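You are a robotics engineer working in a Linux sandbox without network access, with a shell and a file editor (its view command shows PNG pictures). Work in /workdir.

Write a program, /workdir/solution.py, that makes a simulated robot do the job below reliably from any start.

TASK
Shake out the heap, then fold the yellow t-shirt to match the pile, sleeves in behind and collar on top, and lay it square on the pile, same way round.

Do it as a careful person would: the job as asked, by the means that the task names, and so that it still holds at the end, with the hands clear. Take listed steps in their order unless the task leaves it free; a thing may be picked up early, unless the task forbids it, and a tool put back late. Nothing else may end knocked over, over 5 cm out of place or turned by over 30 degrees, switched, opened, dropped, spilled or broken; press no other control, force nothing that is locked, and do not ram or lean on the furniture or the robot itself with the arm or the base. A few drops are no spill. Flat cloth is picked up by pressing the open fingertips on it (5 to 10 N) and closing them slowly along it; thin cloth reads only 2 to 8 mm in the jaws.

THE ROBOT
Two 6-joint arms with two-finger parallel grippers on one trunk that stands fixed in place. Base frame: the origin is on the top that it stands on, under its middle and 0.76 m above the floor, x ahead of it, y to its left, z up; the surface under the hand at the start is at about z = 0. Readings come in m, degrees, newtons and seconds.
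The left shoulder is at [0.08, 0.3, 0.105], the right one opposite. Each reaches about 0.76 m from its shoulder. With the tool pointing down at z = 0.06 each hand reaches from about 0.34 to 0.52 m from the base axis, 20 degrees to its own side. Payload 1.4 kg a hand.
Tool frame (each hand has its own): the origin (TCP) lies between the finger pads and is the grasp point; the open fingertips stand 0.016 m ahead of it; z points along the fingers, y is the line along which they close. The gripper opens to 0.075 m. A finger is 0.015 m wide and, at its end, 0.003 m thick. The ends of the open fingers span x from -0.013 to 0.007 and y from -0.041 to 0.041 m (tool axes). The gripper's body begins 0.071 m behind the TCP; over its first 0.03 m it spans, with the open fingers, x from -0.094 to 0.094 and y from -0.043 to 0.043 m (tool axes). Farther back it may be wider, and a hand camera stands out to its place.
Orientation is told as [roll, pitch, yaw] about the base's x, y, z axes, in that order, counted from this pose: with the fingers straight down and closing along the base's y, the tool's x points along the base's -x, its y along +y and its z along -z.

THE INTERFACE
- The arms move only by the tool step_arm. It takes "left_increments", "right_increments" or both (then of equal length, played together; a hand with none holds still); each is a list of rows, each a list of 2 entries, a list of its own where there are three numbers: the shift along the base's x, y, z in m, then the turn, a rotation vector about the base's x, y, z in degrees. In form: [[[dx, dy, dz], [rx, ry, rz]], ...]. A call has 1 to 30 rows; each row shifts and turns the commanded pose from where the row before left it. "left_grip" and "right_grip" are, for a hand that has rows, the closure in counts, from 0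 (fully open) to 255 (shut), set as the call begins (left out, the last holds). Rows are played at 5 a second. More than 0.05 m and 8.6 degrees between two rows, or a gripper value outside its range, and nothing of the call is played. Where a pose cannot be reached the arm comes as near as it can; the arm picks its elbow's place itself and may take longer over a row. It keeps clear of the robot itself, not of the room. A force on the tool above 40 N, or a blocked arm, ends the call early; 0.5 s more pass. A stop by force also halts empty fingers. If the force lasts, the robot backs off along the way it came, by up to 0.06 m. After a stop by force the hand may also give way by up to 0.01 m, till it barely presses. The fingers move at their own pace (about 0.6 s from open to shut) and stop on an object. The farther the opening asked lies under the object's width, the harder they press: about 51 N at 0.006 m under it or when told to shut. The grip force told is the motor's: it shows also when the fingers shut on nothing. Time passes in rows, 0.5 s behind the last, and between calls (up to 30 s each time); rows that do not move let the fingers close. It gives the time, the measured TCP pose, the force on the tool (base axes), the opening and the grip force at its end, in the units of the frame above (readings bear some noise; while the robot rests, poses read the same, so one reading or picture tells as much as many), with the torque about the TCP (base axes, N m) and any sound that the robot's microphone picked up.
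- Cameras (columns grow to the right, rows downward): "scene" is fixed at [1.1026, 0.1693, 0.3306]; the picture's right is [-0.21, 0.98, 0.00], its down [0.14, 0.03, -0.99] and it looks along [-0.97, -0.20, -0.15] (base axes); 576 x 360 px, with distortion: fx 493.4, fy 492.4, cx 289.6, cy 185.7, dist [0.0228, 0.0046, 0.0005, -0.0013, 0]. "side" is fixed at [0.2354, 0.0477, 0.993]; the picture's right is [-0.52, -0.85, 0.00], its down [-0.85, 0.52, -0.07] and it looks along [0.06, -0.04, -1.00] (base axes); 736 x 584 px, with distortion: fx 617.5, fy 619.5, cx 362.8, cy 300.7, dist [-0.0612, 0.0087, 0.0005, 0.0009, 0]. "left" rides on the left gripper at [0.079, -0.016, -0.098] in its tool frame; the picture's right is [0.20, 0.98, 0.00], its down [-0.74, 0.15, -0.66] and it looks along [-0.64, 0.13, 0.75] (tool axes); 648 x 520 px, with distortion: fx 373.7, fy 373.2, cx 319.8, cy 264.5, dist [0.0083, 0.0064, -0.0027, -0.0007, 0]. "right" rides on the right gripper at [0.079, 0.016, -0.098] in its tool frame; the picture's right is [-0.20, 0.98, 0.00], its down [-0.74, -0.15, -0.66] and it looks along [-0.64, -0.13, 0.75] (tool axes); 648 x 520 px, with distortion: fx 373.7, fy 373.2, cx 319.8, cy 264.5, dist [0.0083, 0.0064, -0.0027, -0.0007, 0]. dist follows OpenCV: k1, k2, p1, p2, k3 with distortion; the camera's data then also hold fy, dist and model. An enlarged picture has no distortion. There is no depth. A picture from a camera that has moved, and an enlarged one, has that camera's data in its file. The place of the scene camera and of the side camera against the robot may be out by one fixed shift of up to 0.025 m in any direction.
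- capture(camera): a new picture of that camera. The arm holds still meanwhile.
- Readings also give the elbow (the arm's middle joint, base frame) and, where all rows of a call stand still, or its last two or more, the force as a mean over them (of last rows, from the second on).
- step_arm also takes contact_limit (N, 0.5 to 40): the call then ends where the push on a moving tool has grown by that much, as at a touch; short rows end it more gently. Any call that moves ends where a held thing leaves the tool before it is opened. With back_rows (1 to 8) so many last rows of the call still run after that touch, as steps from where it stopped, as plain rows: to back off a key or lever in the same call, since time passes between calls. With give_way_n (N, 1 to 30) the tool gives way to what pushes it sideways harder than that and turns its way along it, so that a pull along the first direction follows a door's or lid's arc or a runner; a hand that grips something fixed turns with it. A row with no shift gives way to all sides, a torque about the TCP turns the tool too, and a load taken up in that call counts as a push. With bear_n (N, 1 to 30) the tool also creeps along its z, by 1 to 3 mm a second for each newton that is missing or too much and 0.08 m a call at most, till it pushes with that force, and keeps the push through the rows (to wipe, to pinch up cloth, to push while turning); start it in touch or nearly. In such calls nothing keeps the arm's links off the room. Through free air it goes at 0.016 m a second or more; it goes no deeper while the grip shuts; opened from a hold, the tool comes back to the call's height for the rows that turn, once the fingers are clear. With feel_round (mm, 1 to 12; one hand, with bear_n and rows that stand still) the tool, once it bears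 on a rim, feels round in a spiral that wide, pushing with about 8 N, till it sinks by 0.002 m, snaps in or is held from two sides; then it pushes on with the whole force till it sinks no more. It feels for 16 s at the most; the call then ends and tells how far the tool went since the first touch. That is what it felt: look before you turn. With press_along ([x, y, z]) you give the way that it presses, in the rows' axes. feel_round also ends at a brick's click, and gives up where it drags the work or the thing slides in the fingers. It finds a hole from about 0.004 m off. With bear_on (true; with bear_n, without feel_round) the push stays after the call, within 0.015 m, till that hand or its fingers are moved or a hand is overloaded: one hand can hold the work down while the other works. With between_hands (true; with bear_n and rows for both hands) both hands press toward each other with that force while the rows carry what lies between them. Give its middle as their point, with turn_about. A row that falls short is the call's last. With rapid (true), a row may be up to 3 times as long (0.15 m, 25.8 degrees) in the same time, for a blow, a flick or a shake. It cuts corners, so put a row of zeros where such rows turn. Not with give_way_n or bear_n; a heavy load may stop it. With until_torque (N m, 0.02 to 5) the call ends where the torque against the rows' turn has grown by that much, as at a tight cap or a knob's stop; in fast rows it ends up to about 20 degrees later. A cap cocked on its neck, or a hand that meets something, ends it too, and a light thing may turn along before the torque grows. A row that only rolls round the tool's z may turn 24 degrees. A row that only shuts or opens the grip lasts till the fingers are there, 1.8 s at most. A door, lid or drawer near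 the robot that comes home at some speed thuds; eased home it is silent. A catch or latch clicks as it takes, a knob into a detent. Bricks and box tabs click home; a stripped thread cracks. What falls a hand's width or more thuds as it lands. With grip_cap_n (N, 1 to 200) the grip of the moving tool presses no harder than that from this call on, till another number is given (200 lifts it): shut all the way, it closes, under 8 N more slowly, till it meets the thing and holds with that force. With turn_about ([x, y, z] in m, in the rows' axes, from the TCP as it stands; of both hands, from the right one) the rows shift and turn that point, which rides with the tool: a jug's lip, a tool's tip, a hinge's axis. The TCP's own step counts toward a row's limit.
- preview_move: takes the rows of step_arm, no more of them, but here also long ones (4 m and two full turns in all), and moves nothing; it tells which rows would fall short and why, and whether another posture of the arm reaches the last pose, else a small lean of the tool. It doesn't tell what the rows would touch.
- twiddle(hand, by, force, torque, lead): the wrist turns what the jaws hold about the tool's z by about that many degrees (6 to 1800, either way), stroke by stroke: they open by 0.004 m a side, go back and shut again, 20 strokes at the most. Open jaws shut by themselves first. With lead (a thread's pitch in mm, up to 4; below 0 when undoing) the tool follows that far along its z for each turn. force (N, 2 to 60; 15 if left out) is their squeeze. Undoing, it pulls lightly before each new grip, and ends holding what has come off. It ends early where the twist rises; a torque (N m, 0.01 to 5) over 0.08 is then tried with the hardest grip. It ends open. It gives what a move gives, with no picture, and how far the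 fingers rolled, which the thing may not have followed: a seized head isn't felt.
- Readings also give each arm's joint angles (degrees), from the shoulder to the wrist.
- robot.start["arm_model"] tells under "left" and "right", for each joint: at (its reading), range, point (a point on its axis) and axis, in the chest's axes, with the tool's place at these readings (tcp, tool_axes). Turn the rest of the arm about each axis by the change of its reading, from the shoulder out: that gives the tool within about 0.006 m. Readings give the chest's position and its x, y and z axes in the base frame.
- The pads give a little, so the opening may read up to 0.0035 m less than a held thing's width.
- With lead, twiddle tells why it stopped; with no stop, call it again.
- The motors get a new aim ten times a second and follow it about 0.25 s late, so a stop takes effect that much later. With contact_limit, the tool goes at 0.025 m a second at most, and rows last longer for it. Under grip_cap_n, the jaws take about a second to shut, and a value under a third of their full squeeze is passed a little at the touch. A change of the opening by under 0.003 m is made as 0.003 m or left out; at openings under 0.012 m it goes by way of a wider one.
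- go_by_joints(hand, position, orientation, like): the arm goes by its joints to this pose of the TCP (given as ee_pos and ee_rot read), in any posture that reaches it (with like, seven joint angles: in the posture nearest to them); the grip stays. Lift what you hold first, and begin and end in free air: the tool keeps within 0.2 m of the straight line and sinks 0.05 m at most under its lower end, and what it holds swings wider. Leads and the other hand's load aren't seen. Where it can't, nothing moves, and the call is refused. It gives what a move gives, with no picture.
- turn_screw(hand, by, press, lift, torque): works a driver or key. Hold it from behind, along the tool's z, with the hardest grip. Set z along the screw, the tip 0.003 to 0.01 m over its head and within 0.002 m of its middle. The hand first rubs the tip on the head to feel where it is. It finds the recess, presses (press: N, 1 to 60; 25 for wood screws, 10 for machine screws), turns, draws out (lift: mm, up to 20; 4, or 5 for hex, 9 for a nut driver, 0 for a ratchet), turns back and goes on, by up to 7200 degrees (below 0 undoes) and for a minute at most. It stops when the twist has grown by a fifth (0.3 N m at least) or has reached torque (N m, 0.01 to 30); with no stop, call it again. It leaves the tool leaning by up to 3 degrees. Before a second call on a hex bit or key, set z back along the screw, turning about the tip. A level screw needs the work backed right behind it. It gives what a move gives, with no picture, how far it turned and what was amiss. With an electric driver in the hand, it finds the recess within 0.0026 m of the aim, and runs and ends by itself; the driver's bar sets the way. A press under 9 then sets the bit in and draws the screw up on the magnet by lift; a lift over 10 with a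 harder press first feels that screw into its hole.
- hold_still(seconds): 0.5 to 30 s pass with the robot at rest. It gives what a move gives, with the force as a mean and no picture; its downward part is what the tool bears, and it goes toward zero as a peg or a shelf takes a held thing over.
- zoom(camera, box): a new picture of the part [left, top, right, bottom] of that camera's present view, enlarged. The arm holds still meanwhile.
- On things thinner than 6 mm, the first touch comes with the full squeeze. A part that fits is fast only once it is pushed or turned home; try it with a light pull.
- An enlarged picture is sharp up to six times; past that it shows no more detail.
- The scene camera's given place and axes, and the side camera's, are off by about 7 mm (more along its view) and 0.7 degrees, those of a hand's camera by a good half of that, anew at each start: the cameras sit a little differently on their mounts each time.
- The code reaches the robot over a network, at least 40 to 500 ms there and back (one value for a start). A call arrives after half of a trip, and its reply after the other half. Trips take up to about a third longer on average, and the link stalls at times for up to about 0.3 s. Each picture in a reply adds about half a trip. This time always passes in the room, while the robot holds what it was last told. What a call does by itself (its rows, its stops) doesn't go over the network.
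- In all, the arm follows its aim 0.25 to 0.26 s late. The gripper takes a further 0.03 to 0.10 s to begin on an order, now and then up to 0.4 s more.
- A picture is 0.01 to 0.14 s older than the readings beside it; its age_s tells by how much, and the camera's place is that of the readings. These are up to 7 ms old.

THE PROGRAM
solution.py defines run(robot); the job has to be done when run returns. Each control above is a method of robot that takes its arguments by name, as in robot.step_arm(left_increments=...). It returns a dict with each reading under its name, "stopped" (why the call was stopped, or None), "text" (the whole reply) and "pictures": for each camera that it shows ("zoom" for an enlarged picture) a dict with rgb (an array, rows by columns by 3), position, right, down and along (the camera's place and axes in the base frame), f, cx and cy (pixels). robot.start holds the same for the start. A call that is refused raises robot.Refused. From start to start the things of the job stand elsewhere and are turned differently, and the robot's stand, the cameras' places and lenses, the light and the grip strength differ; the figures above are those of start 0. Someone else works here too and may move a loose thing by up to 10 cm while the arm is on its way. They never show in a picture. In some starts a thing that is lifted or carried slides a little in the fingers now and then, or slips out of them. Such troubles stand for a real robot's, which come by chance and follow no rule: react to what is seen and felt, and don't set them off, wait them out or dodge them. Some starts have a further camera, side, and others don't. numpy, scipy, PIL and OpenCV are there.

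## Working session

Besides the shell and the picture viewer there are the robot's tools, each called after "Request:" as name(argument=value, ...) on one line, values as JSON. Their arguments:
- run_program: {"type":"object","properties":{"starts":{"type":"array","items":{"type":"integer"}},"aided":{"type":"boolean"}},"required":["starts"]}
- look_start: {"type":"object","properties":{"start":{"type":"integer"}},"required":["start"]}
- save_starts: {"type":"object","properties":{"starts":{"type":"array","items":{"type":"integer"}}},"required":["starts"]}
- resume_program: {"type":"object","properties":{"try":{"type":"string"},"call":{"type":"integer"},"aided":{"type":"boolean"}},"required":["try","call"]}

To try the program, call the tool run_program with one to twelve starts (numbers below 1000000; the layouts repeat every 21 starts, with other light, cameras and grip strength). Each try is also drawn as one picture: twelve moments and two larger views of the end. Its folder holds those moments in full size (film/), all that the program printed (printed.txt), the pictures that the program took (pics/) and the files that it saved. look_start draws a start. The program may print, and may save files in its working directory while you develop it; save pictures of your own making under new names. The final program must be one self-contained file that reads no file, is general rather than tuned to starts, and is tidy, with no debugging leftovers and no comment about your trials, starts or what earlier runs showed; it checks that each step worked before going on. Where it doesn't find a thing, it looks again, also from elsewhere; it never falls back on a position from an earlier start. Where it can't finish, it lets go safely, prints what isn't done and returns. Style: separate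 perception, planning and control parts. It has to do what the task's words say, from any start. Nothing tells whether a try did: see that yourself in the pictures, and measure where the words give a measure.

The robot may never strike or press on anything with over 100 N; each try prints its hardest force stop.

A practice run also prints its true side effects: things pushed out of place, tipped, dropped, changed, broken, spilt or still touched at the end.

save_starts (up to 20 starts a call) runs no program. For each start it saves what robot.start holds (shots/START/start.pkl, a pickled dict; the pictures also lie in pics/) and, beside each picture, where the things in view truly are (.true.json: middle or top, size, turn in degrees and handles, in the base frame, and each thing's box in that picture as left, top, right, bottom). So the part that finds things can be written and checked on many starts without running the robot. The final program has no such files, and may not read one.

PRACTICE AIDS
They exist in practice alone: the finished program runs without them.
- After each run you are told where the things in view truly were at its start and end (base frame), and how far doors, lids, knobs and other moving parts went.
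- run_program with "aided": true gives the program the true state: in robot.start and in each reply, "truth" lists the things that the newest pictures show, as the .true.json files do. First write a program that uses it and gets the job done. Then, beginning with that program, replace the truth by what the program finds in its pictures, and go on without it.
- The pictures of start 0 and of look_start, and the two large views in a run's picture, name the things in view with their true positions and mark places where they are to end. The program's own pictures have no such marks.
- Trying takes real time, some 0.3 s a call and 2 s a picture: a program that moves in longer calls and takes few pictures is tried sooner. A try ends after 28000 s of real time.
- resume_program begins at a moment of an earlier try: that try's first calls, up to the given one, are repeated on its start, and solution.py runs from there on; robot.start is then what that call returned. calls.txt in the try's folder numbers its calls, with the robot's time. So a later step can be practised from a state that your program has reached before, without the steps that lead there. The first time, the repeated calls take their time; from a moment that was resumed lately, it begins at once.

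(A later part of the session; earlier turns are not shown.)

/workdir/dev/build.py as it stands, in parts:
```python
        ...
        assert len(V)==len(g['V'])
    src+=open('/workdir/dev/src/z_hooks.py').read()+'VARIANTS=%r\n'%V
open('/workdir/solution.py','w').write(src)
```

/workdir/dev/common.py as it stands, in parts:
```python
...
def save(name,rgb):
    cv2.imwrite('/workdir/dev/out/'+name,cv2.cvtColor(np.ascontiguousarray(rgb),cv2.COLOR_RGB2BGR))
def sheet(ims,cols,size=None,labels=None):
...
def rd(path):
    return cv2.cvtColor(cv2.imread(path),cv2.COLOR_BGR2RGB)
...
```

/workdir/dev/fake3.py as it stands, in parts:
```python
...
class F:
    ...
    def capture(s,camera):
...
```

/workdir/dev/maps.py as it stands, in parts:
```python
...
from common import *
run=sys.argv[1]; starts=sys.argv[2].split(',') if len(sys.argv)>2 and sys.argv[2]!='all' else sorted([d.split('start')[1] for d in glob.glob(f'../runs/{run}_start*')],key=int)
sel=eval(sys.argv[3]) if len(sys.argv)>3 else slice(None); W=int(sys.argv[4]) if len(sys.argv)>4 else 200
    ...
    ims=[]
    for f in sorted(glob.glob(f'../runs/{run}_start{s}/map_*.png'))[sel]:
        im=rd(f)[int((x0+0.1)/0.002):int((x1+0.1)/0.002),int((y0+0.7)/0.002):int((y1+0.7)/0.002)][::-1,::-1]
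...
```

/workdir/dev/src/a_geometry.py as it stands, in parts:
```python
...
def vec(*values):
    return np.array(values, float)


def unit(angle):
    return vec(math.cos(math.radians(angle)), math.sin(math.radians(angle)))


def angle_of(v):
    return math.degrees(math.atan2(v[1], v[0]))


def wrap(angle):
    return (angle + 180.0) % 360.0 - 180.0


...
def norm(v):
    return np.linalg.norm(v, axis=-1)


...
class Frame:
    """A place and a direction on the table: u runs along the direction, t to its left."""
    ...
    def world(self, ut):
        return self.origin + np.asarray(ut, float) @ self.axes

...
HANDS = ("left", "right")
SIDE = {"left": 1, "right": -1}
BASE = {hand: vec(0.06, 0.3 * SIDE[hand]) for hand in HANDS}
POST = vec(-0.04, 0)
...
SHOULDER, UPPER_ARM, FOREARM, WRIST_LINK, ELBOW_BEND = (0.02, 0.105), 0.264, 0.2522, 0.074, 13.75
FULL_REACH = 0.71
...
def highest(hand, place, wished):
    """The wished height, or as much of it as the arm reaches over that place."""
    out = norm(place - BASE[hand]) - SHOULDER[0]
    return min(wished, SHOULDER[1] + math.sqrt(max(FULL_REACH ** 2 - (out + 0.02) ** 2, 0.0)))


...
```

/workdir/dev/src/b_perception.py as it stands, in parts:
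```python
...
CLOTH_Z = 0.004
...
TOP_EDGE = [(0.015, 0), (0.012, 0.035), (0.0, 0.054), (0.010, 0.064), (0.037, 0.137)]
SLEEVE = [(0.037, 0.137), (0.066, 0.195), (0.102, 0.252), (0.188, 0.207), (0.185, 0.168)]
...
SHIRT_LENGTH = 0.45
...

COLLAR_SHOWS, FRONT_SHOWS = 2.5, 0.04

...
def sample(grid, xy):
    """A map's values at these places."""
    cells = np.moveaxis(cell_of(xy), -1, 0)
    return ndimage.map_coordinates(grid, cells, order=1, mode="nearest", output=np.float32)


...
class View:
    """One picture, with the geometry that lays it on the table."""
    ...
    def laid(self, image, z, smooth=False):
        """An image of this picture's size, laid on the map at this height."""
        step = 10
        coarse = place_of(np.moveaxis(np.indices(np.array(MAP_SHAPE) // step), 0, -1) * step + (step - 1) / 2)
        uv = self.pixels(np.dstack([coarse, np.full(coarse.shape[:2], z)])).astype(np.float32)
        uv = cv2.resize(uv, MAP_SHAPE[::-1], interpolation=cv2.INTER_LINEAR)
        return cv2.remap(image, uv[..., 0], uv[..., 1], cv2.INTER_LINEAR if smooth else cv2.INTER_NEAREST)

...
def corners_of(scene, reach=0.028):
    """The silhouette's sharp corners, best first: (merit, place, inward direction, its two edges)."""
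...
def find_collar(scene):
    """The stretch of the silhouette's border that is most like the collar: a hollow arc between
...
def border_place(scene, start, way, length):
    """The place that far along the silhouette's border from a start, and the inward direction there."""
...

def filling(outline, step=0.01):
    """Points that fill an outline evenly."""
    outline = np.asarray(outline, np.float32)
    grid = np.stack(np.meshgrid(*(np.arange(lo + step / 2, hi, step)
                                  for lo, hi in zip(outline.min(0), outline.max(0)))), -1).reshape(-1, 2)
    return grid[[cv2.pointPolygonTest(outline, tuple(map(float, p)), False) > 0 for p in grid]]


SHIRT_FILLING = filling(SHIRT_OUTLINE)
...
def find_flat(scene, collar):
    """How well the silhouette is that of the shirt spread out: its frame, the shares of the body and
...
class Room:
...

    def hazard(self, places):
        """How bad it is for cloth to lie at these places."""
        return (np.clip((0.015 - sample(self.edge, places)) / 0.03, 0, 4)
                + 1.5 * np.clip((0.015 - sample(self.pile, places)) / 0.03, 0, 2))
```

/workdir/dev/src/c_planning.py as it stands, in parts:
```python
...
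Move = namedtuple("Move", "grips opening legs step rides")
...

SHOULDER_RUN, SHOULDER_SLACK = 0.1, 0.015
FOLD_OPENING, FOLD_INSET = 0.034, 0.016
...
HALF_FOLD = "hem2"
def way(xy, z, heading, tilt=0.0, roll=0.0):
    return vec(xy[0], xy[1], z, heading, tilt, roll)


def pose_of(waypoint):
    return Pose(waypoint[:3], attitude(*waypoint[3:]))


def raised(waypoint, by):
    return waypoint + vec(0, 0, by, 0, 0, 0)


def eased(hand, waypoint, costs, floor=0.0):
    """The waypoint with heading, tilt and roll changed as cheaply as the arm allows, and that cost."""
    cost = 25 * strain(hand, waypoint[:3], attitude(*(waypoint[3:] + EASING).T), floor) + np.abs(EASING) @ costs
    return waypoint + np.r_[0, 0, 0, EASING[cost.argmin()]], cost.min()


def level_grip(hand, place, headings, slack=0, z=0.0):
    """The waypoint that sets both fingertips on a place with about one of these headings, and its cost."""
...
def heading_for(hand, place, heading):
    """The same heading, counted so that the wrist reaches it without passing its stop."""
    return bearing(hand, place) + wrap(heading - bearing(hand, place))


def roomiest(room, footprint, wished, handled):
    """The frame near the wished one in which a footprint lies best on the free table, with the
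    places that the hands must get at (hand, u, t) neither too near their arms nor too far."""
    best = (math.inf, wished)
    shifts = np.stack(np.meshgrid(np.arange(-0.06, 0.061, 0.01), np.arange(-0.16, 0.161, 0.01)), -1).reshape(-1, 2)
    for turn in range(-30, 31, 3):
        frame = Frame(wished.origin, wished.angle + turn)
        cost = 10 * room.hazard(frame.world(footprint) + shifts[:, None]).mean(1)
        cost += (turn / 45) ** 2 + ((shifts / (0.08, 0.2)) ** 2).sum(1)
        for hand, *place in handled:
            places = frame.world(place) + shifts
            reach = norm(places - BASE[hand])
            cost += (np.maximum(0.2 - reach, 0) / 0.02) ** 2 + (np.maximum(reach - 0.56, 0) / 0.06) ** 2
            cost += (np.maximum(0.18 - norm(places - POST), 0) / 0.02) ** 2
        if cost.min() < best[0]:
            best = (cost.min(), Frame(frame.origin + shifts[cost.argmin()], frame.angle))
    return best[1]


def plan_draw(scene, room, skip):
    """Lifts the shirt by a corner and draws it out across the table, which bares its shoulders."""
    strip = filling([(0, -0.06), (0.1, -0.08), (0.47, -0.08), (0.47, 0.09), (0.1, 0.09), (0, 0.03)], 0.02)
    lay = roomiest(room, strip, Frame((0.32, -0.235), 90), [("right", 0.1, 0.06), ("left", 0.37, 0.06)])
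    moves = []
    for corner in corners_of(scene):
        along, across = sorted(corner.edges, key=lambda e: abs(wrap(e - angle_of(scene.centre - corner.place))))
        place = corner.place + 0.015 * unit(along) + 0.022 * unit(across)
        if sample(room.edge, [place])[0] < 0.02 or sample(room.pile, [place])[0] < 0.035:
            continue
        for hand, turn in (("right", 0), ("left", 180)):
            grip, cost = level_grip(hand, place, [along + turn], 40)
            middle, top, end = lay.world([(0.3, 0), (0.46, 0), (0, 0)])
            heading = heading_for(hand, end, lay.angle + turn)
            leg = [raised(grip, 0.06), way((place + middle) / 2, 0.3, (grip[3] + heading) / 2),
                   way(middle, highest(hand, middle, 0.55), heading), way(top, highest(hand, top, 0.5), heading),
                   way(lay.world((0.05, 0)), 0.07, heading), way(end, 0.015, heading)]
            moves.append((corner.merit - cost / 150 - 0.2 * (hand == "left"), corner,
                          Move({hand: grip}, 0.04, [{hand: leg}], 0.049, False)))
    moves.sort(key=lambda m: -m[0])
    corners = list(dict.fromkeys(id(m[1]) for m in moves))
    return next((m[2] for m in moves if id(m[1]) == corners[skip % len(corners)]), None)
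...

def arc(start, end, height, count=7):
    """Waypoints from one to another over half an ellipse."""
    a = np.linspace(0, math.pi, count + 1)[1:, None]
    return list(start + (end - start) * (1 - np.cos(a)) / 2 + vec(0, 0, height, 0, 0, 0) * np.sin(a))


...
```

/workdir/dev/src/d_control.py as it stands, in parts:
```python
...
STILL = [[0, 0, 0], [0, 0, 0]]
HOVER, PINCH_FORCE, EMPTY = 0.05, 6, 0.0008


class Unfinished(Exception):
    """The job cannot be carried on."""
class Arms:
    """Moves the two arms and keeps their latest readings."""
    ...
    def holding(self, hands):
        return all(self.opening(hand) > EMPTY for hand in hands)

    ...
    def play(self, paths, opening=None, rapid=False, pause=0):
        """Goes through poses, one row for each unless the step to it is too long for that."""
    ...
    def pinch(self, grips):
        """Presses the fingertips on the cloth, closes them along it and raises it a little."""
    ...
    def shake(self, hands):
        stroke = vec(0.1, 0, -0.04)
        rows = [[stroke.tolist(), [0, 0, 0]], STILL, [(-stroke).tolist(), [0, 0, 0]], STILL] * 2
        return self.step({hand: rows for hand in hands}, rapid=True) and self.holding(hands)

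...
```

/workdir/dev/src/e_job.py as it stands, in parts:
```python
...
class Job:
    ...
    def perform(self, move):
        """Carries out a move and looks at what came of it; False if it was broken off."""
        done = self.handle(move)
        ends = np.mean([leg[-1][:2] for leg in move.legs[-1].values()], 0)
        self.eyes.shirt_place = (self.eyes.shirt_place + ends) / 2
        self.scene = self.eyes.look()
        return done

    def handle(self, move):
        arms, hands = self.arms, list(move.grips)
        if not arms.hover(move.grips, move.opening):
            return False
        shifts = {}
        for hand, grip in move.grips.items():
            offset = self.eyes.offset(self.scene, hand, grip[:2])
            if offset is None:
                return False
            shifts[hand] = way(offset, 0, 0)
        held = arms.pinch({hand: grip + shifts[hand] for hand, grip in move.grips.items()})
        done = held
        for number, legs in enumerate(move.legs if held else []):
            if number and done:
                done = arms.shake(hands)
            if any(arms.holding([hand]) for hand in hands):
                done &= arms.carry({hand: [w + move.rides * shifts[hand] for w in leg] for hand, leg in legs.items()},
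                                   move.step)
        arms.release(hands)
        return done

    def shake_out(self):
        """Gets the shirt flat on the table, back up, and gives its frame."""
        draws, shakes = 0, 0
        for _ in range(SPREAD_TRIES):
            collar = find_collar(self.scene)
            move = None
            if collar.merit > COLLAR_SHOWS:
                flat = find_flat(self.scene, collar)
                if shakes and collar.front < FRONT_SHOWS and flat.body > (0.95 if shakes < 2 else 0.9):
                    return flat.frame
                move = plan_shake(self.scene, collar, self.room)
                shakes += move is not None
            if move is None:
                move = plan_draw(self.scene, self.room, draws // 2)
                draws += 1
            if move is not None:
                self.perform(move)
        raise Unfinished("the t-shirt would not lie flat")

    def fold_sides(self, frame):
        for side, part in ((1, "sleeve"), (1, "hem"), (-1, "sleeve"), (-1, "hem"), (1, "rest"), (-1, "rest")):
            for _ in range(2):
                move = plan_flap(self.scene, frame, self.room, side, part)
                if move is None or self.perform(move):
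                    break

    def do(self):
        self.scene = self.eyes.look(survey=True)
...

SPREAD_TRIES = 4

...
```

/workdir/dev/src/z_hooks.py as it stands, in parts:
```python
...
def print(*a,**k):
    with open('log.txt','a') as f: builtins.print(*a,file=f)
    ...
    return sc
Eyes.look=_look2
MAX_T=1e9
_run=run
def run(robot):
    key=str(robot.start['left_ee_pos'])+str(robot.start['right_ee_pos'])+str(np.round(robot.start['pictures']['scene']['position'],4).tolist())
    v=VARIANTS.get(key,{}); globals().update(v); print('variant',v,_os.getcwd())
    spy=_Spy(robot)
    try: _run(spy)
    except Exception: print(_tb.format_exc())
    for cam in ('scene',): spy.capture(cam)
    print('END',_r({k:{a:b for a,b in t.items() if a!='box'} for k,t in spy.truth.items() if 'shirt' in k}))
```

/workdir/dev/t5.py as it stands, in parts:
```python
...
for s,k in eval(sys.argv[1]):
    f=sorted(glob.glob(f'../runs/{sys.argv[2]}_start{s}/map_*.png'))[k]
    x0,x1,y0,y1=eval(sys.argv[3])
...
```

```bash
cd /workdir/dev; python3 - <<'E'
import re
p='src/c_planning.py'; s=open(p).read()
a=s.index('def roomiest'); b=s.index('def arc(')
new='''def roomiest(room, footprint, wished, handled):
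    """The frame near the wished one in which a footprint lies best on the free table, with the
    places that the hands must get at (hand, u, t) clear of the pile and well in reach."""
    best = (math.inf, wished)
    shifts = np.stack(np.meshgrid(np.arange(-0.06, 0.061, 0.01), np.arange(-0.16, 0.161, 0.01)), -1).reshape(-1, 2)
    for turn in range(-30, 31, 3):
        frame = Frame(wished.origin, wished.angle + turn)
        cost = 10 * room.hazard(frame.world(footprint) + shifts[:, None]).mean(1)
        cost += (turn / 45) ** 2 + ((shifts / (0.08, 0.2)) ** 2).sum(1)
        for hand, *place in handled:
            places = frame.world(place) + shifts
            reach = norm(places - BASE[hand])
            cost += (np.maximum(0.2 - reach, 0) / 0.02) ** 2 + (np.maximum(reach - 0.56, 0) / 0.06) ** 2
            cost += (np.maximum(0.18 - norm(places - POST), 0) / 0.02) ** 2
            cost += (np.maximum(PILE_BERTH + 0.015 - sample(room.pile, places), 0) / 0.01) ** 2
        if cost.min() < best[0]:
            best = (cost.min(), Frame(frame.origin + shifts[cost.argmin()], frame.angle))
    return best[1]


def bite(scene, edge, inward, closing, opening):
    """The place just inside an edge where both open fingertips stand on the cloth."""
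    places = edge + np.arange(0.012, 0.036, 0.002)[:, None] * unit(inward)
    depth = np.minimum(*(sample(scene.depth, places + side * opening / 2 * unit(closing)) for side in (1, -1)))
    return places[np.minimum(depth, 0.01).argmax()]


def plan_draw(scene, room, favoured):
    """Lifts the shirt by a corner and draws it out across the table, which bares its shoulders."""
    strip = filling([(0, -0.06), (0.1, -0.08), (0.47, -0.08), (0.47, 0.09), (0.1, 0.09), (0, 0.03)], 0.02)
    lay = roomiest(room, strip, Frame((0.32, -0.235), 90), [("right", 0, 0), ("right", 0.1, 0.06), ("left", 0.37, 0.06)])
    moves = []
    for corner in corners_of(scene):
        along, across = sorted(corner.edges, key=lambda e: abs(wrap(e - angle_of(scene.centre - corner.place))))
        place = corner.place + 0.015 * unit(along) + 0.022 * unit(across)
        if not room.free(place[None])[0]:
            continue
        for hand, turn in (("right", 0), ("left", 180)):
            grip, cost = level_grip(hand, place, [along + turn], 40)
            middle, top, end = lay.world([(0.3, 0), (0.46, 0), (0, 0)])
            heading = heading_for(hand, end, lay.angle + turn)
            leg = [raised(grip, 0.06), way((place + middle) / 2, 0.3, (grip[3] + heading) / 2),
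                   way(middle, highest(hand, middle, 0.55), heading), way(top, highest(hand, top, 0.5), heading),
                   way(lay.world((0.05, 0)), 0.07, heading), way(end, 0.015, heading)]
            merit = corner.merit + (place - scene.centre) @ favoured - cost / 150 - 0.2 * (hand == "left")
            moves.append((merit, Move({hand: grip}, 0.04, [{hand: leg}], 0.049, False)))
    return max(moves, key=lambda move: move[0])[1] if moves else None


def shoulder_edges(scene, collar):
    """For the left and the right hand, a place on a shoulder's edge and the inward direction there."""
    edges = [border_place(scene, collar.frame.world((0, side * 0.05)), side * collar.frame.axes[1], SHOULDER_RUN)
             for side in (1, -1)]
    return sorted(edges, key=lambda edge: -edge[0][1])


def end_edges(scene, room):
    """The same near the two ends of the shirt's near edge, where its sleeves lie once it is drawn out."""
    border = scene.border[room.free(scene.border)]
    return [border_place(scene, border[(border @ (-0.7, side)).argmax()], vec(-0.5, -side), 0.035) for side in (1, -1)]


def plan_shake(scene, room, edges):
    """Lifts the shirt by two places of its top edge, shakes it out and draws it onto the table, hem
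    first and away from the robot. None if the hands cannot both get at those places."""
    across = angle_of(edges[0][0] - edges[1][0]) - 90
    places = [bite(scene, edge, inward, across + 90, 0.04) for edge, inward in edges]
    half = (norm(places[0] - places[1]) - SHOULDER_SLACK) / 2
    if half < 0.098 or abs(wrap(across)) > 45 or not room.free(places).all():
        return None
    depth = 0.014 + np.interp(half, *np.array(TOP_EDGE + SLEEVE[1:3]).T[::-1])
    handled = [(hand, u, SIDE[hand] * t) for hand in HANDS for u, t in ((depth, half), (0.43, 0.14))]
    lay = roomiest(room, SHIRT_FILLING[::3], Frame((LAY_X, 0), 0), handled)
    hanging = SHIRT_LENGTH - depth + 0.025

    def station(choose, radius):
        return min(np.arange(0.1, 0.65, 0.005), key=lambda u: abs(
            choose(norm(lay.world((u, SIDE[hand] * half)) - BASE[hand]) for hand in HANDS) - radius))

    aloft = station(min, 0.37)
    far = station(max, SHOULDER[0] + math.sqrt((FULL_REACH - 0.015) ** 2 - (hanging - SHOULDER[1]) ** 2))
    grips, lift, down = {}, {}, {}
    for hand, place in zip(HANDS, places):
        grips[hand], cost = level_grip(hand, place, [across], 40)
        if cost > 250:
            return None
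        t = SIDE[hand] * half
        lift[hand] = [raised(grips[hand], 0.06), way(lay.world((aloft - 0.04, t)), 0.25, lay.angle, 35),
                      way(lay.world((aloft, t)), 0.49, lay.angle, 84)]
        down[hand] = [way(lay.world((far, t)), hanging, lay.angle, 84)]
        down[hand] += [eased(hand, way(lay.world((depth + u, t)), z, lay.angle, tilt), vec(3, 1, 2))[0]
                       for u, z, tilt in ((0.13, 0.13, 6), (0.025, 0.065, END_TILT), (0, 0.014, END_TILT))]
    return Move(grips, 0.04, [lift, down], 0.047, False)


'''
s=s[:a]+new+s[b:]
s=s.replace('SHOULDER_RUN, SHOULDER_SLACK = 0.1, 0.015','SHOULDER_RUN, SHOULDER_SLACK, END_TILT, LAY_X = 0.09, 0.01, -24, 0.15')
open(p,'w').write(s)

p='src/b_perception.py'; s=open(p).read()
s=s.replace('COLLAR_SHOWS, FRONT_SHOWS = 2.5, 0.04','COLLAR_SHOWS, FRONT_SHOWS = 2.65, 0.052\nPILE_BERTH = 0.035')
s=s.replace('''    def hazard(self, places):''','''    def free(self, places):
        """Whether the fingers can be set on the table at these places."""
        return (sample(self.edge, places) > 0.015) & (sample(self.pile, places) > PILE_BERTH)

    def hazard(self, places):''')
open(p,'w').write(s)

p='src/d_control.py'; s=open(p).read()
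s=s.replace('stroke = vec(0.1, 0, -0.04)','stroke = vec(*STROKE)').replace('HOVER, PINCH_FORCE, EMPTY = 0.05, 6, 0.0008','HOVER, PINCH_FORCE, EMPTY = 0.05, 6, 0.0008\nSTROKE = (0.03, 0, -0.07)')
open(p,'w').write(s)

p='src/e_job.py'; s=open(p).read()
s=s.replace('''        held = arms.pinch({hand: grip + shifts[hand] for hand, grip in move.grips.items()})
''','''        grips = {hand: grip + shifts[hand] for hand, grip in move.grips.items()}
        if not arms.pinch(grips):
            missed = {hand: grips[hand] + way(0.008 * inward_at(self.scene, move.grips[hand][:2]), 0, 0)
                      for hand in hands if not arms.holding([hand])}
            arms.play({hand: [pose_of(raised(grip, 0.03))] for hand, grip in missed.items()}, move.opening, pause=2)
            arms.pinch(missed)
        held = arms.holding(hands)
''')
a=s.index('    def shake_out'); b=s.index('    def fold_sides')
s=s[:a]+'''    def shake_out(self):
        """Gets the shirt flat on the table, back up and hem away from the robot, and gives its frame."""
        history = []
        for _ in range(SPREAD_TRIES):
            scene, move = self.scene, None
            collar = find_collar(scene)
            shows, back_up = collar.merit > COLLAR_SHOWS, collar.front < FRONT_SHOWS
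            turned = shows and back_up != (abs(wrap(collar.frame.angle)) < 90)
            if shows and not turned:
                flat = find_flat(scene, collar)
                if back_up and "shoulders" in history and flat.body > (GOOD_FLAT if history.count("shoulders") < 2 else 0.86):
                    return flat.frame
                if history[-2:] != ["shoulders"] * 2:
                    kind, move = "shoulders", plan_shake(scene, self.room, shoulder_edges(scene, collar))
            if move is None and history and not turned and history[-2:] != ["ends"] * 2 and (
                    history[-1] == "draw" or scene.area > 0.07):
                kind, move = "ends", plan_shake(scene, self.room, end_edges(scene, self.room))
            if move is None:
                favoured = vec(0, 0) if not history else vec(-4, 5 if turned or history[-1] == "draw" else -5)
                kind, move = "draw", plan_draw(scene, self.room, favoured)
            if move is None:
                break
            history.append(kind)
            self.perform(move)
        raise Unfinished("the t-shirt would not lie flat")

'''+s[b:]
s=s.replace('SPREAD_TRIES = 4','SPREAD_TRIES, GOOD_FLAT = 8, 0.92')
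open(p,'w').write(s)

p='src/b_perception.py'; s=open(p).read()
s=s.replace('''def filling(outline''','''def inward_at(scene, place):
    """The direction in which one gets deepest into the silhouette from a place."""
    ways = np.array([unit(angle) for angle in range(0, 360, 15)])
    return ways[sample(scene.depth, place + 0.015 * ways).argmax()]


def filling(outline''')
open(p,'w').write(s)

p='src/z_hooks.py'; s=open(p).read()
s=s.replace("Eyes.look=_look2","""Eyes.look=_look2
_rel=Arms.release
def _rel2(self,hands):
    spy=self.robot
    if 'side' in spy.start['pictures']:
        v=View('side',spy.capture('side')['pictures']['side']); cv2.imwrite('pre_%03d.png'%spy.n,v.laid(v.rgb,CLOTH_Z,True)[...,::-1])
    if PRE_SCENE: spy.capture('scene')
    return _rel(self,hands)
Arms.release=_rel2
_shk=Arms.shake
def _shk2(self,hands):
    r=_shk(self,hands)
    if PRE_SCENE: self.robot.capture('scene')
    return r
Arms.shake=_shk2
PRE_SCENE=True""")
open(p,'w').write(s)
E
cat > v.py <<'E'
V={}
halves=['hem2','collar2','hem1']
for i,s in enumerate([2,4,5,6,10,15,19,23,25,0,17,9]):
    V[s]=dict(SHOULDER_RUN=[0.08,0.098][i%2],HALF_FOLD=halves[i%3],MAX_T=205,END_TILT=[-24,-24,-6,-6][i%4])
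    if (i//2)%2: V[s].update(FOLD_OPENING=0.026,FOLD_INSET=0.012)
E
python3 build.py v.py; python3 fake3.py "0,1,2,4,8,20"
```

```text
0 t=161 draw shake fold fold fold fold fold stack ([-0.0, 0.0], 0) []
       (6, 3, 'r row 25 [ 0.13 -0.06  0.05] margin -4 jump 7 crowd 0')
       (7, 6, 'r row 3 [ 0.12 -0.06  0.06] margin -6 jump 12 crowd 0')
       (7, 2, 'r row 1 [ 0.21 -0.08  0.18] margin -3 jump 13 crowd 0')
1 t=166 draw shake fold fold fold fold fold stack ([-0.0, -0.0], 0) []
       (6, 4, 'r row 26 [ 0.09 -0.05  0.05] margin -16 jump 7 crowd 2')
       (7, 6, 'r row 3 [ 0.09 -0.05  0.06] margin -19 jump 12 crowd 2')
       (7, 5, 'r row 2 [ 0.21 -0.08  0.2 ] margin -10 jump 13 crowd 0')
       (7, 9, 'r row 21 [ 0.22 -0.28  0.3 ] margin -1 jump 17 crowd 29')
2 t=157 draw shake fold fold fold fold fold stack ([0.0, -0.0], 0) []
4 t=155 draw shake fold fold fold fold fold stack ([-0.001, 0.001], 0) []
8 t=159 draw shake fold fold fold fold fold stack ([-0.001, -0.0], 0) []
20 t=159 draw shake fold fold fold fold fold stack ([0.0, -0.0], 0) []
       (6, 2, 'r row 25 [ 0.13 -0.03  0.03] margin -5 jump 9 crowd 0')
       (7, 6, 'r row 3 [ 0.13 -0.03  0.06] margin -5 jump 12 crowd 0')
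       (7, 2, 'r row 1 [ 0.22 -0.07  0.18] margin -2 jump 14 crowd 0')
```

Request:
run_program(starts=[2,4,5,6,10,15,19,23,25,0,17,9], aided=true)

```text
start 2: the program ran to its end; ended at 211 s after 122 calls; force stops 0; side effects: none; picture: runs/010_start2/film.png
truly, at the start (base frame, m): yellow t-shirt middle [0.205, 0.066, 0.033], its own corners (two of the hem, then the upper outer ends) [[0.131, 0.049, 0.002], [0.182, 0.064, 0.001], [0.257, -0.027, 0.001], [0.139, 0.129, 0.001]], the middle of its top edge [0.284, 0.045, 0.003], 19% lying open; folded blue t-shirt middle [0.339, 0.272, 0.031], turned -100.0 degrees; folded green t-shirt middle [0.336, 0.259, 0.01], turned -102.0 degrees; glass middle [0.635, 0.228, 0.045], turned -174.0 degrees; water carafe middle [0.66, 0.378, 0.105], turned 180.0 degrees; orange middle [0.57, 0.563, 0.038], turned -177.0 degrees; fruit bowl middle [0.605, 0.553, 0.036], turned -180.0 degrees; apple middle [0.642, 0.554, 0.037], turned -179.0 degrees
truly, at the end (base frame, m): yellow t-shirt middle [0.359, -0.039, 0.008], its own corners (two of the hem, then the upper outer ends) [[0.592, 0.014, 0.017], [0.548, -0.088, 0.022], [0.255, -0.122, 0.016], [0.306, 0.058, 0.022]], the middle of its top edge [0.166, -0.025, 0.002], 54% lying open; folded blue t-shirt middle [0.34, 0.277, 0.031], turned -100.0 degrees; folded green t-shirt middle [0.336, 0.26, 0.01], turned -102.0 degrees; water carafe middle [0.66, 0.378, 0.105], turned 180.0 degrees; glass middle [0.635, 0.228, 0.045], turned -174.0 degrees

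start 4: the program ran to its end; ended at 179 s after 114 calls; force stops 0; side effects: none; picture: runs/010_start4/film.png
truly, at the start (base frame, m): yellow t-shirt middle [0.204, 0.036, 0.033], its own corners (two of the hem, then the upper outer ends) [[0.127, 0.039, 0.002], [0.181, 0.04, 0.001], [0.229, -0.067, 0.001], [0.157, 0.115, 0.001]], the middle of its top edge [0.274, -0.005, 0.003], 19% lying open; folded blue t-shirt middle [0.324, 0.264, 0.031], turned -67.0 degrees; folded green t-shirt middle [0.326, 0.256, 0.01], turned -70.0 degrees; glass middle [0.616, 0.263, 0.045], turned -170.0 degrees; water carafe middle [0.66, 0.378, 0.105], turned 180.0 degrees; orange middle [0.57, 0.563, 0.038], turned -177.0 degrees; fruit bowl middle [0.605, 0.553, 0.036], turned -180.0 degrees; apple middle [0.642, 0.554, 0.037], turned -179.0 degrees
truly, at the end (base frame, m): yellow t-shirt middle [0.416, 0.236, 0.043], its own corners (two of the hem, then the upper outer ends) [[0.558, 0.176, 0.027], [0.484, 0.113, 0.018], [0.463, 0.206, 0.049], [0.379, 0.322, 0.048]], the middle of its top edge [0.243, 0.221, 0.052], 37% lying open; folded blue t-shirt middle [0.324, 0.264, 0.031], turned -67.0 degrees; folded green t-shirt middle [0.326, 0.256, 0.01], turned -70.0 degrees; glass middle [0.616, 0.263, 0.045], turned -170.0 degrees; water carafe middle [0.66, 0.378, 0.105], turned 180.0 degrees

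start 5: the program ran to its end; ended at 207 s after 108 calls; force stops 0; side effects: none; picture: runs/010_start5/film.png
truly, at the start (base frame, m): yellow t-shirt middle [0.229, 0.043, 0.033], its own corners (two of the hem, then the upper outer ends) [[0.153, 0.037, 0.002], [0.206, 0.045, 0.001], [0.267, -0.055, 0.001], [0.172, 0.115, 0.001]], the middle of its top edge [0.304, 0.012, 0.003], 18% lying open; folded blue t-shirt middle [0.299, 0.301, 0.031], turned -70.0 degrees; folded green t-shirt middle [0.301, 0.296, 0.01], turned -73.0 degrees; water carafe middle [0.66, 0.378, 0.105], turned 180.0 degrees; glass middle [0.657, 0.221, 0.045], turned -178.0 degrees; orange middle [0.57, 0.563, 0.038], turned -177.0 degrees; fruit bowl middle [0.605, 0.553, 0.036], turned -180.0 degrees; apple middle [0.642, 0.554, 0.037], turned -179.0 degrees
truly, at the end (base frame, m): yellow t-shirt middle [0.323, -0.059, 0.015], its own corners (two of the hem, then the upper outer ends) [[0.318, 0.15, 0.005], [0.256, -0.032, 0.009], [0.314, -0.284, 0.024], [0.369, 0.104, 0.001]], the middle of its top edge [0.427, -0.14, 0.002], 45% lying open; folded blue t-shirt middle [0.299, 0.301, 0.031], turned -70.0 degrees; folded green t-shirt middle [0.301, 0.296, 0.01], turned -73.0 degrees; water carafe middle [0.66, 0.378, 0.105], turned 180.0 degrees; glass middle [0.657, 0.221, 0.045], turned -178.0 degrees

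start 6: the program ran to its end; ended at 210 s after 100 calls; force stops 0; side effects: none; picture: runs/010_start6/film.png
truly, at the start (base frame, m): yellow t-shirt middle [0.198, 0.059, 0.033], its own corners (two of the hem, then the upper outer ends) [[0.131, 0.022, 0.002], [0.176, 0.05, 0.001], [0.273, -0.016, 0.001], [0.117, 0.102, 0.001]], the middle of its top edge [0.279, 0.061, 0.003], 19% lying open; folded blue t-shirt middle [0.307, 0.287, 0.031], turned -88.0 degrees; folded green t-shirt middle [0.307, 0.279, 0.01], turned -90.0 degrees; glass middle [0.631, 0.273, 0.045], turned 171.0 degrees; water carafe middle [0.66, 0.378, 0.105], turned 180.0 degrees; orange middle [0.57, 0.563, 0.038], turned -177.0 degrees; fruit bowl middle [0.605, 0.553, 0.036], turned -180.0 degrees
truly, at the end (base frame, m): yellow t-shirt middle [0.332, -0.039, 0.006], its own corners (two of the hem, then the upper outer ends) [[0.528, 0.15, 0.004], [0.554, -0.165, 0.014], [0.249, -0.241, 0.002], [0.177, 0.166, 0.006]], the middle of its top edge [0.27, -0.061, 0.002], 80% lying open; folded blue t-shirt middle [0.307, 0.287, 0.031], turned -88.0 degrees; folded green t-shirt middle [0.307, 0.279, 0.01], turned -90.0 degrees; water carafe middle [0.66, 0.378, 0.105], turned 180.0 degrees; glass middle [0.631, 0.273, 0.045], turned 171.0 degrees

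start 10: the program ran to its end; ended at 207 s after 130 calls; force stops 0; side effects: none; picture: runs/010_start10/film.png
truly, at the start (base frame, m): yellow t-shirt middle [0.165, 0.072, 0.033], its own corners (two of the hem, then the upper outer ends) [[0.093, 0.046, 0.002], [0.142, 0.067, 0.001], [0.228, -0.013, 0.001], [0.091, 0.127, 0.001]], the middle of its top edge [0.246, 0.062, 0.003], 19% lying open; folded blue t-shirt middle [0.356, 0.271, 0.031], turned -80.0 degrees; folded green t-shirt middle [0.359, 0.269, 0.01], turned -83.0 degrees; water carafe middle [0.66, 0.378, 0.105], turned 180.0 degrees; glass middle [0.665, 0.228, 0.045], turned 174.0 degrees; orange middle [0.569, 0.566, 0.038], turned -178.0 degrees; fruit bowl middle [0.604, 0.556, 0.036], turned 179.0 degrees; apple middle [0.641, 0.557, 0.037], turned 180.0 degrees
truly, at the end (base frame, m): yellow t-shirt middle [0.351, -0.033, 0.01], its own corners (two of the hem, then the upper outer ends) [[0.537, 0.123, 0.008], [0.551, -0.036, 0.022], [0.285, -0.152, 0.001], [0.297, 0.046, 0.004]], the middle of its top edge [0.158, -0.063, 0.002], 56% lying open; folded blue t-shirt middle [0.357, 0.272, 0.031], turned -81.0 degrees; folded green t-shirt middle [0.359, 0.269, 0.01], turned -83.0 degrees; water carafe middle [0.66, 0.378, 0.105], turned 180.0 degrees; glass middle [0.665, 0.228, 0.045], turned 174.0 degrees

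start 15: the program ran to its end; ended at 228 s after 136 calls; force stops 1, the hardest at 40 N; side effects: none; picture: runs/010_start15/film.png
truly, at the start (base frame, m): yellow t-shirt middle [0.224, 0.02, 0.033], its own corners (two of the hem, then the upper outer ends) [[0.15, 0.0, 0.002], [0.201, 0.017, 0.001], [0.278, -0.071, 0.001], [0.155, 0.081, 0.001]], the middle of its top edge [0.303, 0.002, 0.003], 19% lying open; folded blue t-shirt middle [0.319, 0.272, 0.031], turned -105.0 degrees; folded green t-shirt middle [0.315, 0.264, 0.01], turned -108.0 degrees; glass middle [0.64, 0.277, 0.045], turned -176.0 degrees; water carafe middle [0.66, 0.378, 0.105], turned 180.0 degrees; orange middle [0.553, 0.566, 0.038], turned -177.0 degrees; fruit bowl middle [0.589, 0.556, 0.036], turned -180.0 degrees; apple middle [0.626, 0.558, 0.037], turned -179.0 degrees
truly, at the end (base frame, m): yellow t-shirt middle [0.362, 0.23, 0.055], its own corners (two of the hem, then the upper outer ends) [[0.36, 0.336, 0.049], [0.29, 0.283, 0.043], [0.382, 0.112, 0.011], [0.355, 0.195, 0.057]], the middle of its top edge [0.433, 0.144, 0.002], 27% lying open; folded blue t-shirt middle [0.319, 0.272, 0.031], turned -105.0 degrees; folded green t-shirt middle [0.315, 0.264, 0.01], turned -108.0 degrees; water carafe middle [0.66, 0.378, 0.105], turned 180.0 degrees; glass middle [0.64, 0.277, 0.045], turned -176.0 degrees

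start 19: the program ran to its end; ended at 228 s after 112 calls; force stops 0; side effects: none; picture: runs/010_start19/film.png
truly, at the start (base frame, m): yellow t-shirt middle [0.228, 0.044, 0.033], its own corners (two of the hem, then the upper outer ends) [[0.153, 0.031, 0.002], [0.205, 0.043, 0.001], [0.275, -0.051, 0.001], [0.166, 0.111, 0.001]], the middle of its top edge [0.306, 0.019, 0.003], 19% lying open; folded blue t-shirt middle [0.338, 0.268, 0.031], turned -95.0 degrees; folded green t-shirt middle [0.336, 0.255, 0.01], turned -97.0 degrees; glass middle [0.609, 0.256, 0.045], turned 162.0 degrees; water carafe middle [0.66, 0.378, 0.105], turned 180.0 degrees; orange middle [0.57, 0.563, 0.038], turned -177.0 degrees; fruit bowl middle [0.605, 0.553, 0.036], turned -180.0 degrees; apple middle [0.642, 0.554, 0.037], turned -179.0 degrees
truly, at the end (base frame, m): yellow t-shirt middle [0.275, -0.052, 0.009], its own corners (two of the hem, then the upper outer ends) [[0.469, 0.105, 0.002], [0.454, -0.206, 0.013], [0.168, -0.207, 0.016], [0.245, 0.085, 0.03]], the middle of its top edge [0.239, -0.051, 0.006], 63% lying open; folded blue t-shirt middle [0.338, 0.268, 0.031], turned -95.0 degrees; folded green t-shirt middle [0.336, 0.255, 0.01], turned -97.0 degrees; glass middle [0.609, 0.256, 0.045], turned 162.0 degrees; water carafe middle [0.66, 0.378, 0.105], turned 180.0 degrees

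start 23: the program ran to its end; ended at 241 s after 108 calls; force stops 0; side effects: none; picture: runs/010_start23/film.png
truly, at the start (base frame, m): yellow t-shirt middle [0.205, 0.066, 0.033], its own corners (two of the hem, then the upper outer ends) [[0.131, 0.049, 0.002], [0.182, 0.064, 0.001], [0.257, -0.027, 0.001], [0.139, 0.129, 0.001]], the middle of its top edge [0.284, 0.045, 0.003], 19% lying open; folded blue t-shirt middle [0.339, 0.272, 0.031], turned -100.0 degrees; folded green t-shirt middle [0.336, 0.259, 0.01], turned -102.0 degrees; glass middle [0.635, 0.228, 0.045], turned -174.0 degrees; water carafe middle [0.66, 0.378, 0.105], turned 180.0 degrees; orange middle [0.57, 0.563, 0.038], turned -177.0 degrees; fruit bowl middle [0.605, 0.553, 0.036], turned -180.0 degrees
truly, at the end (base frame, m): yellow t-shirt middle [0.288, -0.071, 0.011], its own corners (two of the hem, then the upper outer ends) [[0.23, 0.156, 0.005], [0.434, 0.066, 0.002], [0.325, -0.241, 0.008], [0.388, -0.099, 0.003]], the middle of its top edge [0.235, -0.246, 0.018], 47% lying open; folded blue t-shirt middle [0.339, 0.272, 0.031], turned -100.0 degrees; folded green t-shirt middle [0.336, 0.259, 0.01], turned -102.0 degrees; water carafe middle [0.66, 0.378, 0.105], turned 180.0 degrees; glass middle [0.635, 0.228, 0.045], turned -174.0 degrees

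start 25: the program ran to its end; ended at 225 s after 140 calls; force stops 2, the hardest at 40 N; side effects: none; picture: runs/010_start25/film.png
truly, at the start (base frame, m): yellow t-shirt middle [0.204, 0.036, 0.033], its own corners (two of the hem, then the upper outer ends) [[0.127, 0.039, 0.002], [0.181, 0.04, 0.001], [0.229, -0.067, 0.001], [0.157, 0.115, 0.001]], the middle of its top edge [0.274, -0.005, 0.003], 19% lying open; folded blue t-shirt middle [0.324, 0.264, 0.031], turned -67.0 degrees; folded green t-shirt middle [0.326, 0.256, 0.01], turned -70.0 degrees; glass middle [0.616, 0.263, 0.045], turned -170.0 degrees; water carafe middle [0.66, 0.378, 0.105], turned 180.0 degrees; orange middle [0.57, 0.563, 0.038], turned -177.0 degrees; fruit bowl middle [0.605, 0.553, 0.036], turned -180.0 degrees; apple middle [0.642, 0.554, 0.037], turned -179.0 degrees
truly, at the end (base frame, m): yellow t-shirt middle [0.248, -0.048, 0.015], its own corners (two of the hem, then the upper outer ends) [[0.137, -0.049, 0.024], [0.202, -0.016, 0.036], [0.324, -0.12, 0.028], [0.24, -0.013, 0.014]], the middle of its top edge [0.179, -0.098, 0.002], 28% lying open; folded blue t-shirt middle [0.326, 0.272, 0.031], turned -70.0 degrees; folded green t-shirt middle [0.327, 0.258, 0.01], turned -70.0 degrees; glass middle [0.616, 0.263, 0.045], turned -170.0 degrees; water carafe middle [0.66, 0.378, 0.105], turned 180.0 degrees

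start 0: the program ran to its end; ended at 235 s after 97 calls; force stops 0; side effects: none; picture: runs/010_start0/film.png
truly, at the start (base frame, m): yellow t-shirt middle [0.313, 0.003, 0.033], its own corners (two of the hem, then the upper outer ends) [[0.352, 0.069, 0.002], [0.328, 0.021, 0.001], [0.21, 0.028, 0.001], [0.405, 0.008, 0.001]], the middle of its top edge [0.245, -0.041, 0.003], 19% lying open; folded blue t-shirt middle [0.313, -0.337, 0.031], turned 136.0 degrees; folded green t-shirt middle [0.307, -0.33, 0.01], turned 133.0 degrees; orange middle [0.349, -0.659, 0.038], turned 48.0 degrees; glass middle [0.074, -0.478, 0.045], turned 34.0 degrees; water carafe middle [0.154, -0.593, 0.105], turned 45.0 degrees; fruit bowl middle [0.317, -0.677, 0.036], turned 45.0 degrees; apple middle [0.291, -0.704, 0.037], turned 46.0 degrees
truly, at the end (base frame, m): yellow t-shirt middle [0.29, -0.002, 0.007], its own corners (two of the hem, then the upper outer ends) [[0.525, 0.061, 0.011], [0.403, -0.217, 0.003], [0.091, -0.137, 0.006], [0.264, 0.23, 0.005]], the middle of its top edge [0.174, 0.027, 0.002], 78% lying open; folded blue t-shirt middle [0.313, -0.337, 0.031], turned 136.0 degrees; folded green t-shirt middle [0.307, -0.33, 0.01], turned 133.0 degrees; water carafe middle [0.154, -0.593, 0.105], turned 45.0 degrees

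start 17: the program ran to its end; ended at 192 s after 138 calls; force stops 4, the hardest at 50 N; side effects: none; picture: runs/010_start17/film.png
truly, at the start (base frame, m): yellow t-shirt middle [0.336, 0.003, 0.033], its own corners (two of the hem, then the upper outer ends) [[0.365, 0.073, 0.002], [0.347, 0.023, 0.001], [0.23, 0.013, 0.001], [0.426, 0.02, 0.001]], the middle of its top edge [0.274, -0.05, 0.003], 19% lying open; folded blue t-shirt middle [0.359, -0.322, 0.031], turned 149.0 degrees; folded green t-shirt middle [0.356, -0.322, 0.01], turned 146.0 degrees; glass middle [0.164, -0.49, 0.045], turned 48.0 degrees
truly, at the end (base frame, m): yellow t-shirt middle [0.333, -0.018, 0.008], its own corners (two of the hem, then the upper outer ends) [[0.543, 0.006, 0.013], [0.523, -0.091, 0.022], [0.255, -0.099, 0.036], [0.258, 0.067, 0.032]], the middle of its top edge [0.138, 0.006, 0.002], 58% lying open; folded blue t-shirt middle [0.359, -0.322, 0.031], turned 149.0 degrees; folded green t-shirt middle [0.356, -0.322, 0.01], turned 146.0 degrees; glass middle [0.164, -0.49, 0.045], turned 48.0 degrees

start 9: the program ran to its end; ended at 208 s after 107 calls; force stops 0; side effects: none; picture: runs/010_start9/film.png
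truly, at the start (base frame, m): yellow t-shirt middle [0.233, 0.053, 0.033], its own corners (two of the hem, then the upper outer ends) [[0.158, 0.07, 0.002], [0.211, 0.061, 0.001], [0.239, -0.053, 0.001], [0.201, 0.138, 0.001]], the middle of its top edge [0.294, 0.0, 0.003], 19% lying open; folded blue t-shirt middle [0.35, 0.301, 0.031], turned -72.0 degrees; folded green t-shirt middle [0.352, 0.296, 0.01], turned -74.0 degrees; glass middle [0.648, 0.258, 0.045], turned -163.0 degrees; water carafe middle [0.66, 0.378, 0.105], turned 180.0 degrees; orange middle [0.57, 0.563, 0.038], turned -177.0 degrees; fruit bowl middle [0.605, 0.553, 0.036], turned -180.0 degrees; apple middle [0.642, 0.554, 0.037], turned -179.0 degrees
truly, at the end (base frame, m): yellow t-shirt middle [0.286, -0.026, 0.009], its own corners (two of the hem, then the upper outer ends) [[0.236, 0.17, 0.002], [0.432, 0.02, 0.006], [0.29, -0.235, 0.001], [0.389, 0.106, 0.008]], the middle of its top edge [0.352, -0.144, 0.002], 49% lying open; folded blue t-shirt middle [0.35, 0.301, 0.031], turned -72.0 degrees; folded green t-shirt middle [0.352, 0.296, 0.01], turned -74.0 degrees; water carafe middle [0.66, 0.378, 0.105], turned 180.0 degrees; glass middle [0.648, 0.258, 0.045], turned -163.0 degrees
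```

```bash
cd /workdir/dev; cat > story.py <<'E'
"""story.py RUN STARTS [W] [box] [from]: one row of maps per start, each labelled with the move that led to it"""
import sys,glob,re
from common import *
run=sys.argv[1]; starts=sys.argv[2].split(',') if sys.argv[2]!='all' else sorted([d.split('start')[1] for d in glob.glob(f'../runs/{run}_start*')],key=int)
W=int(sys.argv[3]) if len(sys.argv)>3 else 200; x0,x1,y0,y1=eval(sys.argv[4]) if len(sys.argv)>4 and sys.argv[4] else (0.08,0.68,-0.36,0.28)
sel=eval(sys.argv[5]) if len(sys.argv)>5 else slice(1,None); cols=1600//W; rows=[]
for s in starts:
    d=f'../runs/{run}_start{s}'; lab={}; last=''
    for l in open(d+'/log.txt'):
        m=re.match(r'\s+plan_(\w+) \((\[.*?\]),(None)?',l)
        if m and not m[3]: last=m[1][:5]+re.sub(r"[\[\]']",'',m[2])
        m=re.match(r'\s+MOVE (.*)',l)
        if m: last=m[1]
        m=re.match(r'\s+LOOK (\d+)',l)
        if m: lab[int(m[1])]=last; last=''
    ims=[]
    for f in sorted(glob.glob(d+'/map_*.png'))[sel]:
        im=rd(f)[int((x0+0.1)/0.002):int((x1+0.1)/0.002),int((y0+0.7)/0.002):int((y1+0.7)/0.002)][::-1,::-1]; n=int(f[-7:-4])
        im=cv2.resize(im,(W,int(W*im.shape[0]/im.shape[1])),interpolation=cv2.INTER_AREA if W<im.shape[1] else cv2.INTER_CUBIC); cv2.putText(im,f'{s}:{n} {lab.get(n,"")}',(2,12),0,0.45,(255,0,0),1); ims.append(im)
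    if not ims: continue
    if len(sys.argv)>6: rows+=ims
    else: rows+=ims+[np.zeros_like(ims[0])]*(-len(ims)%cols)
out=sheet(rows,cols); save('m.png',out); print(out.shape)
E
python3 story.py 010 0,5,6,9,19,23 200
```

```text
(1116, 1600, 3)
```

View /workdir/dev/out/m.png

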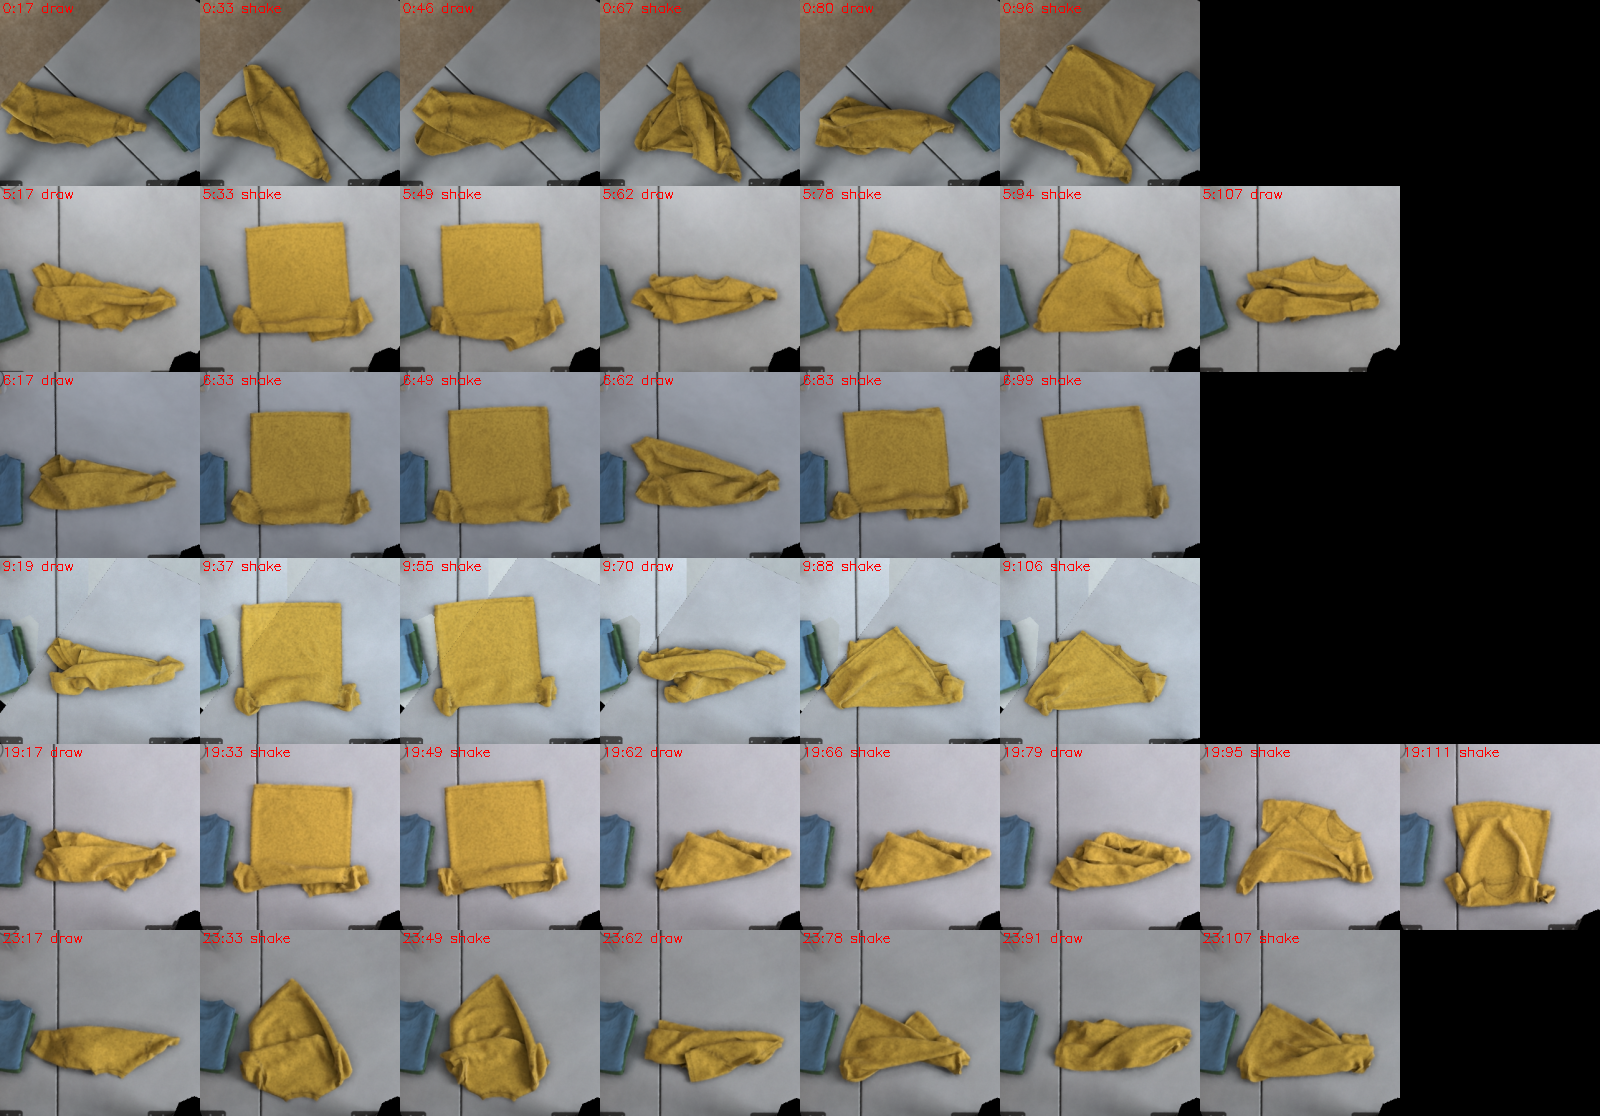

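```bash
cd /workdir/dev; python3 story.py 010 2,4,10 266 "(0.08,0.68,-0.34,0.3)"; cp out/m.png out/m1.png; python3 story.py 010 15,17,25 266 "(0.08,0.68,-0.34,0.3)"
```

```text
(1488, 1596, 3)
(1488, 1596, 3)
```

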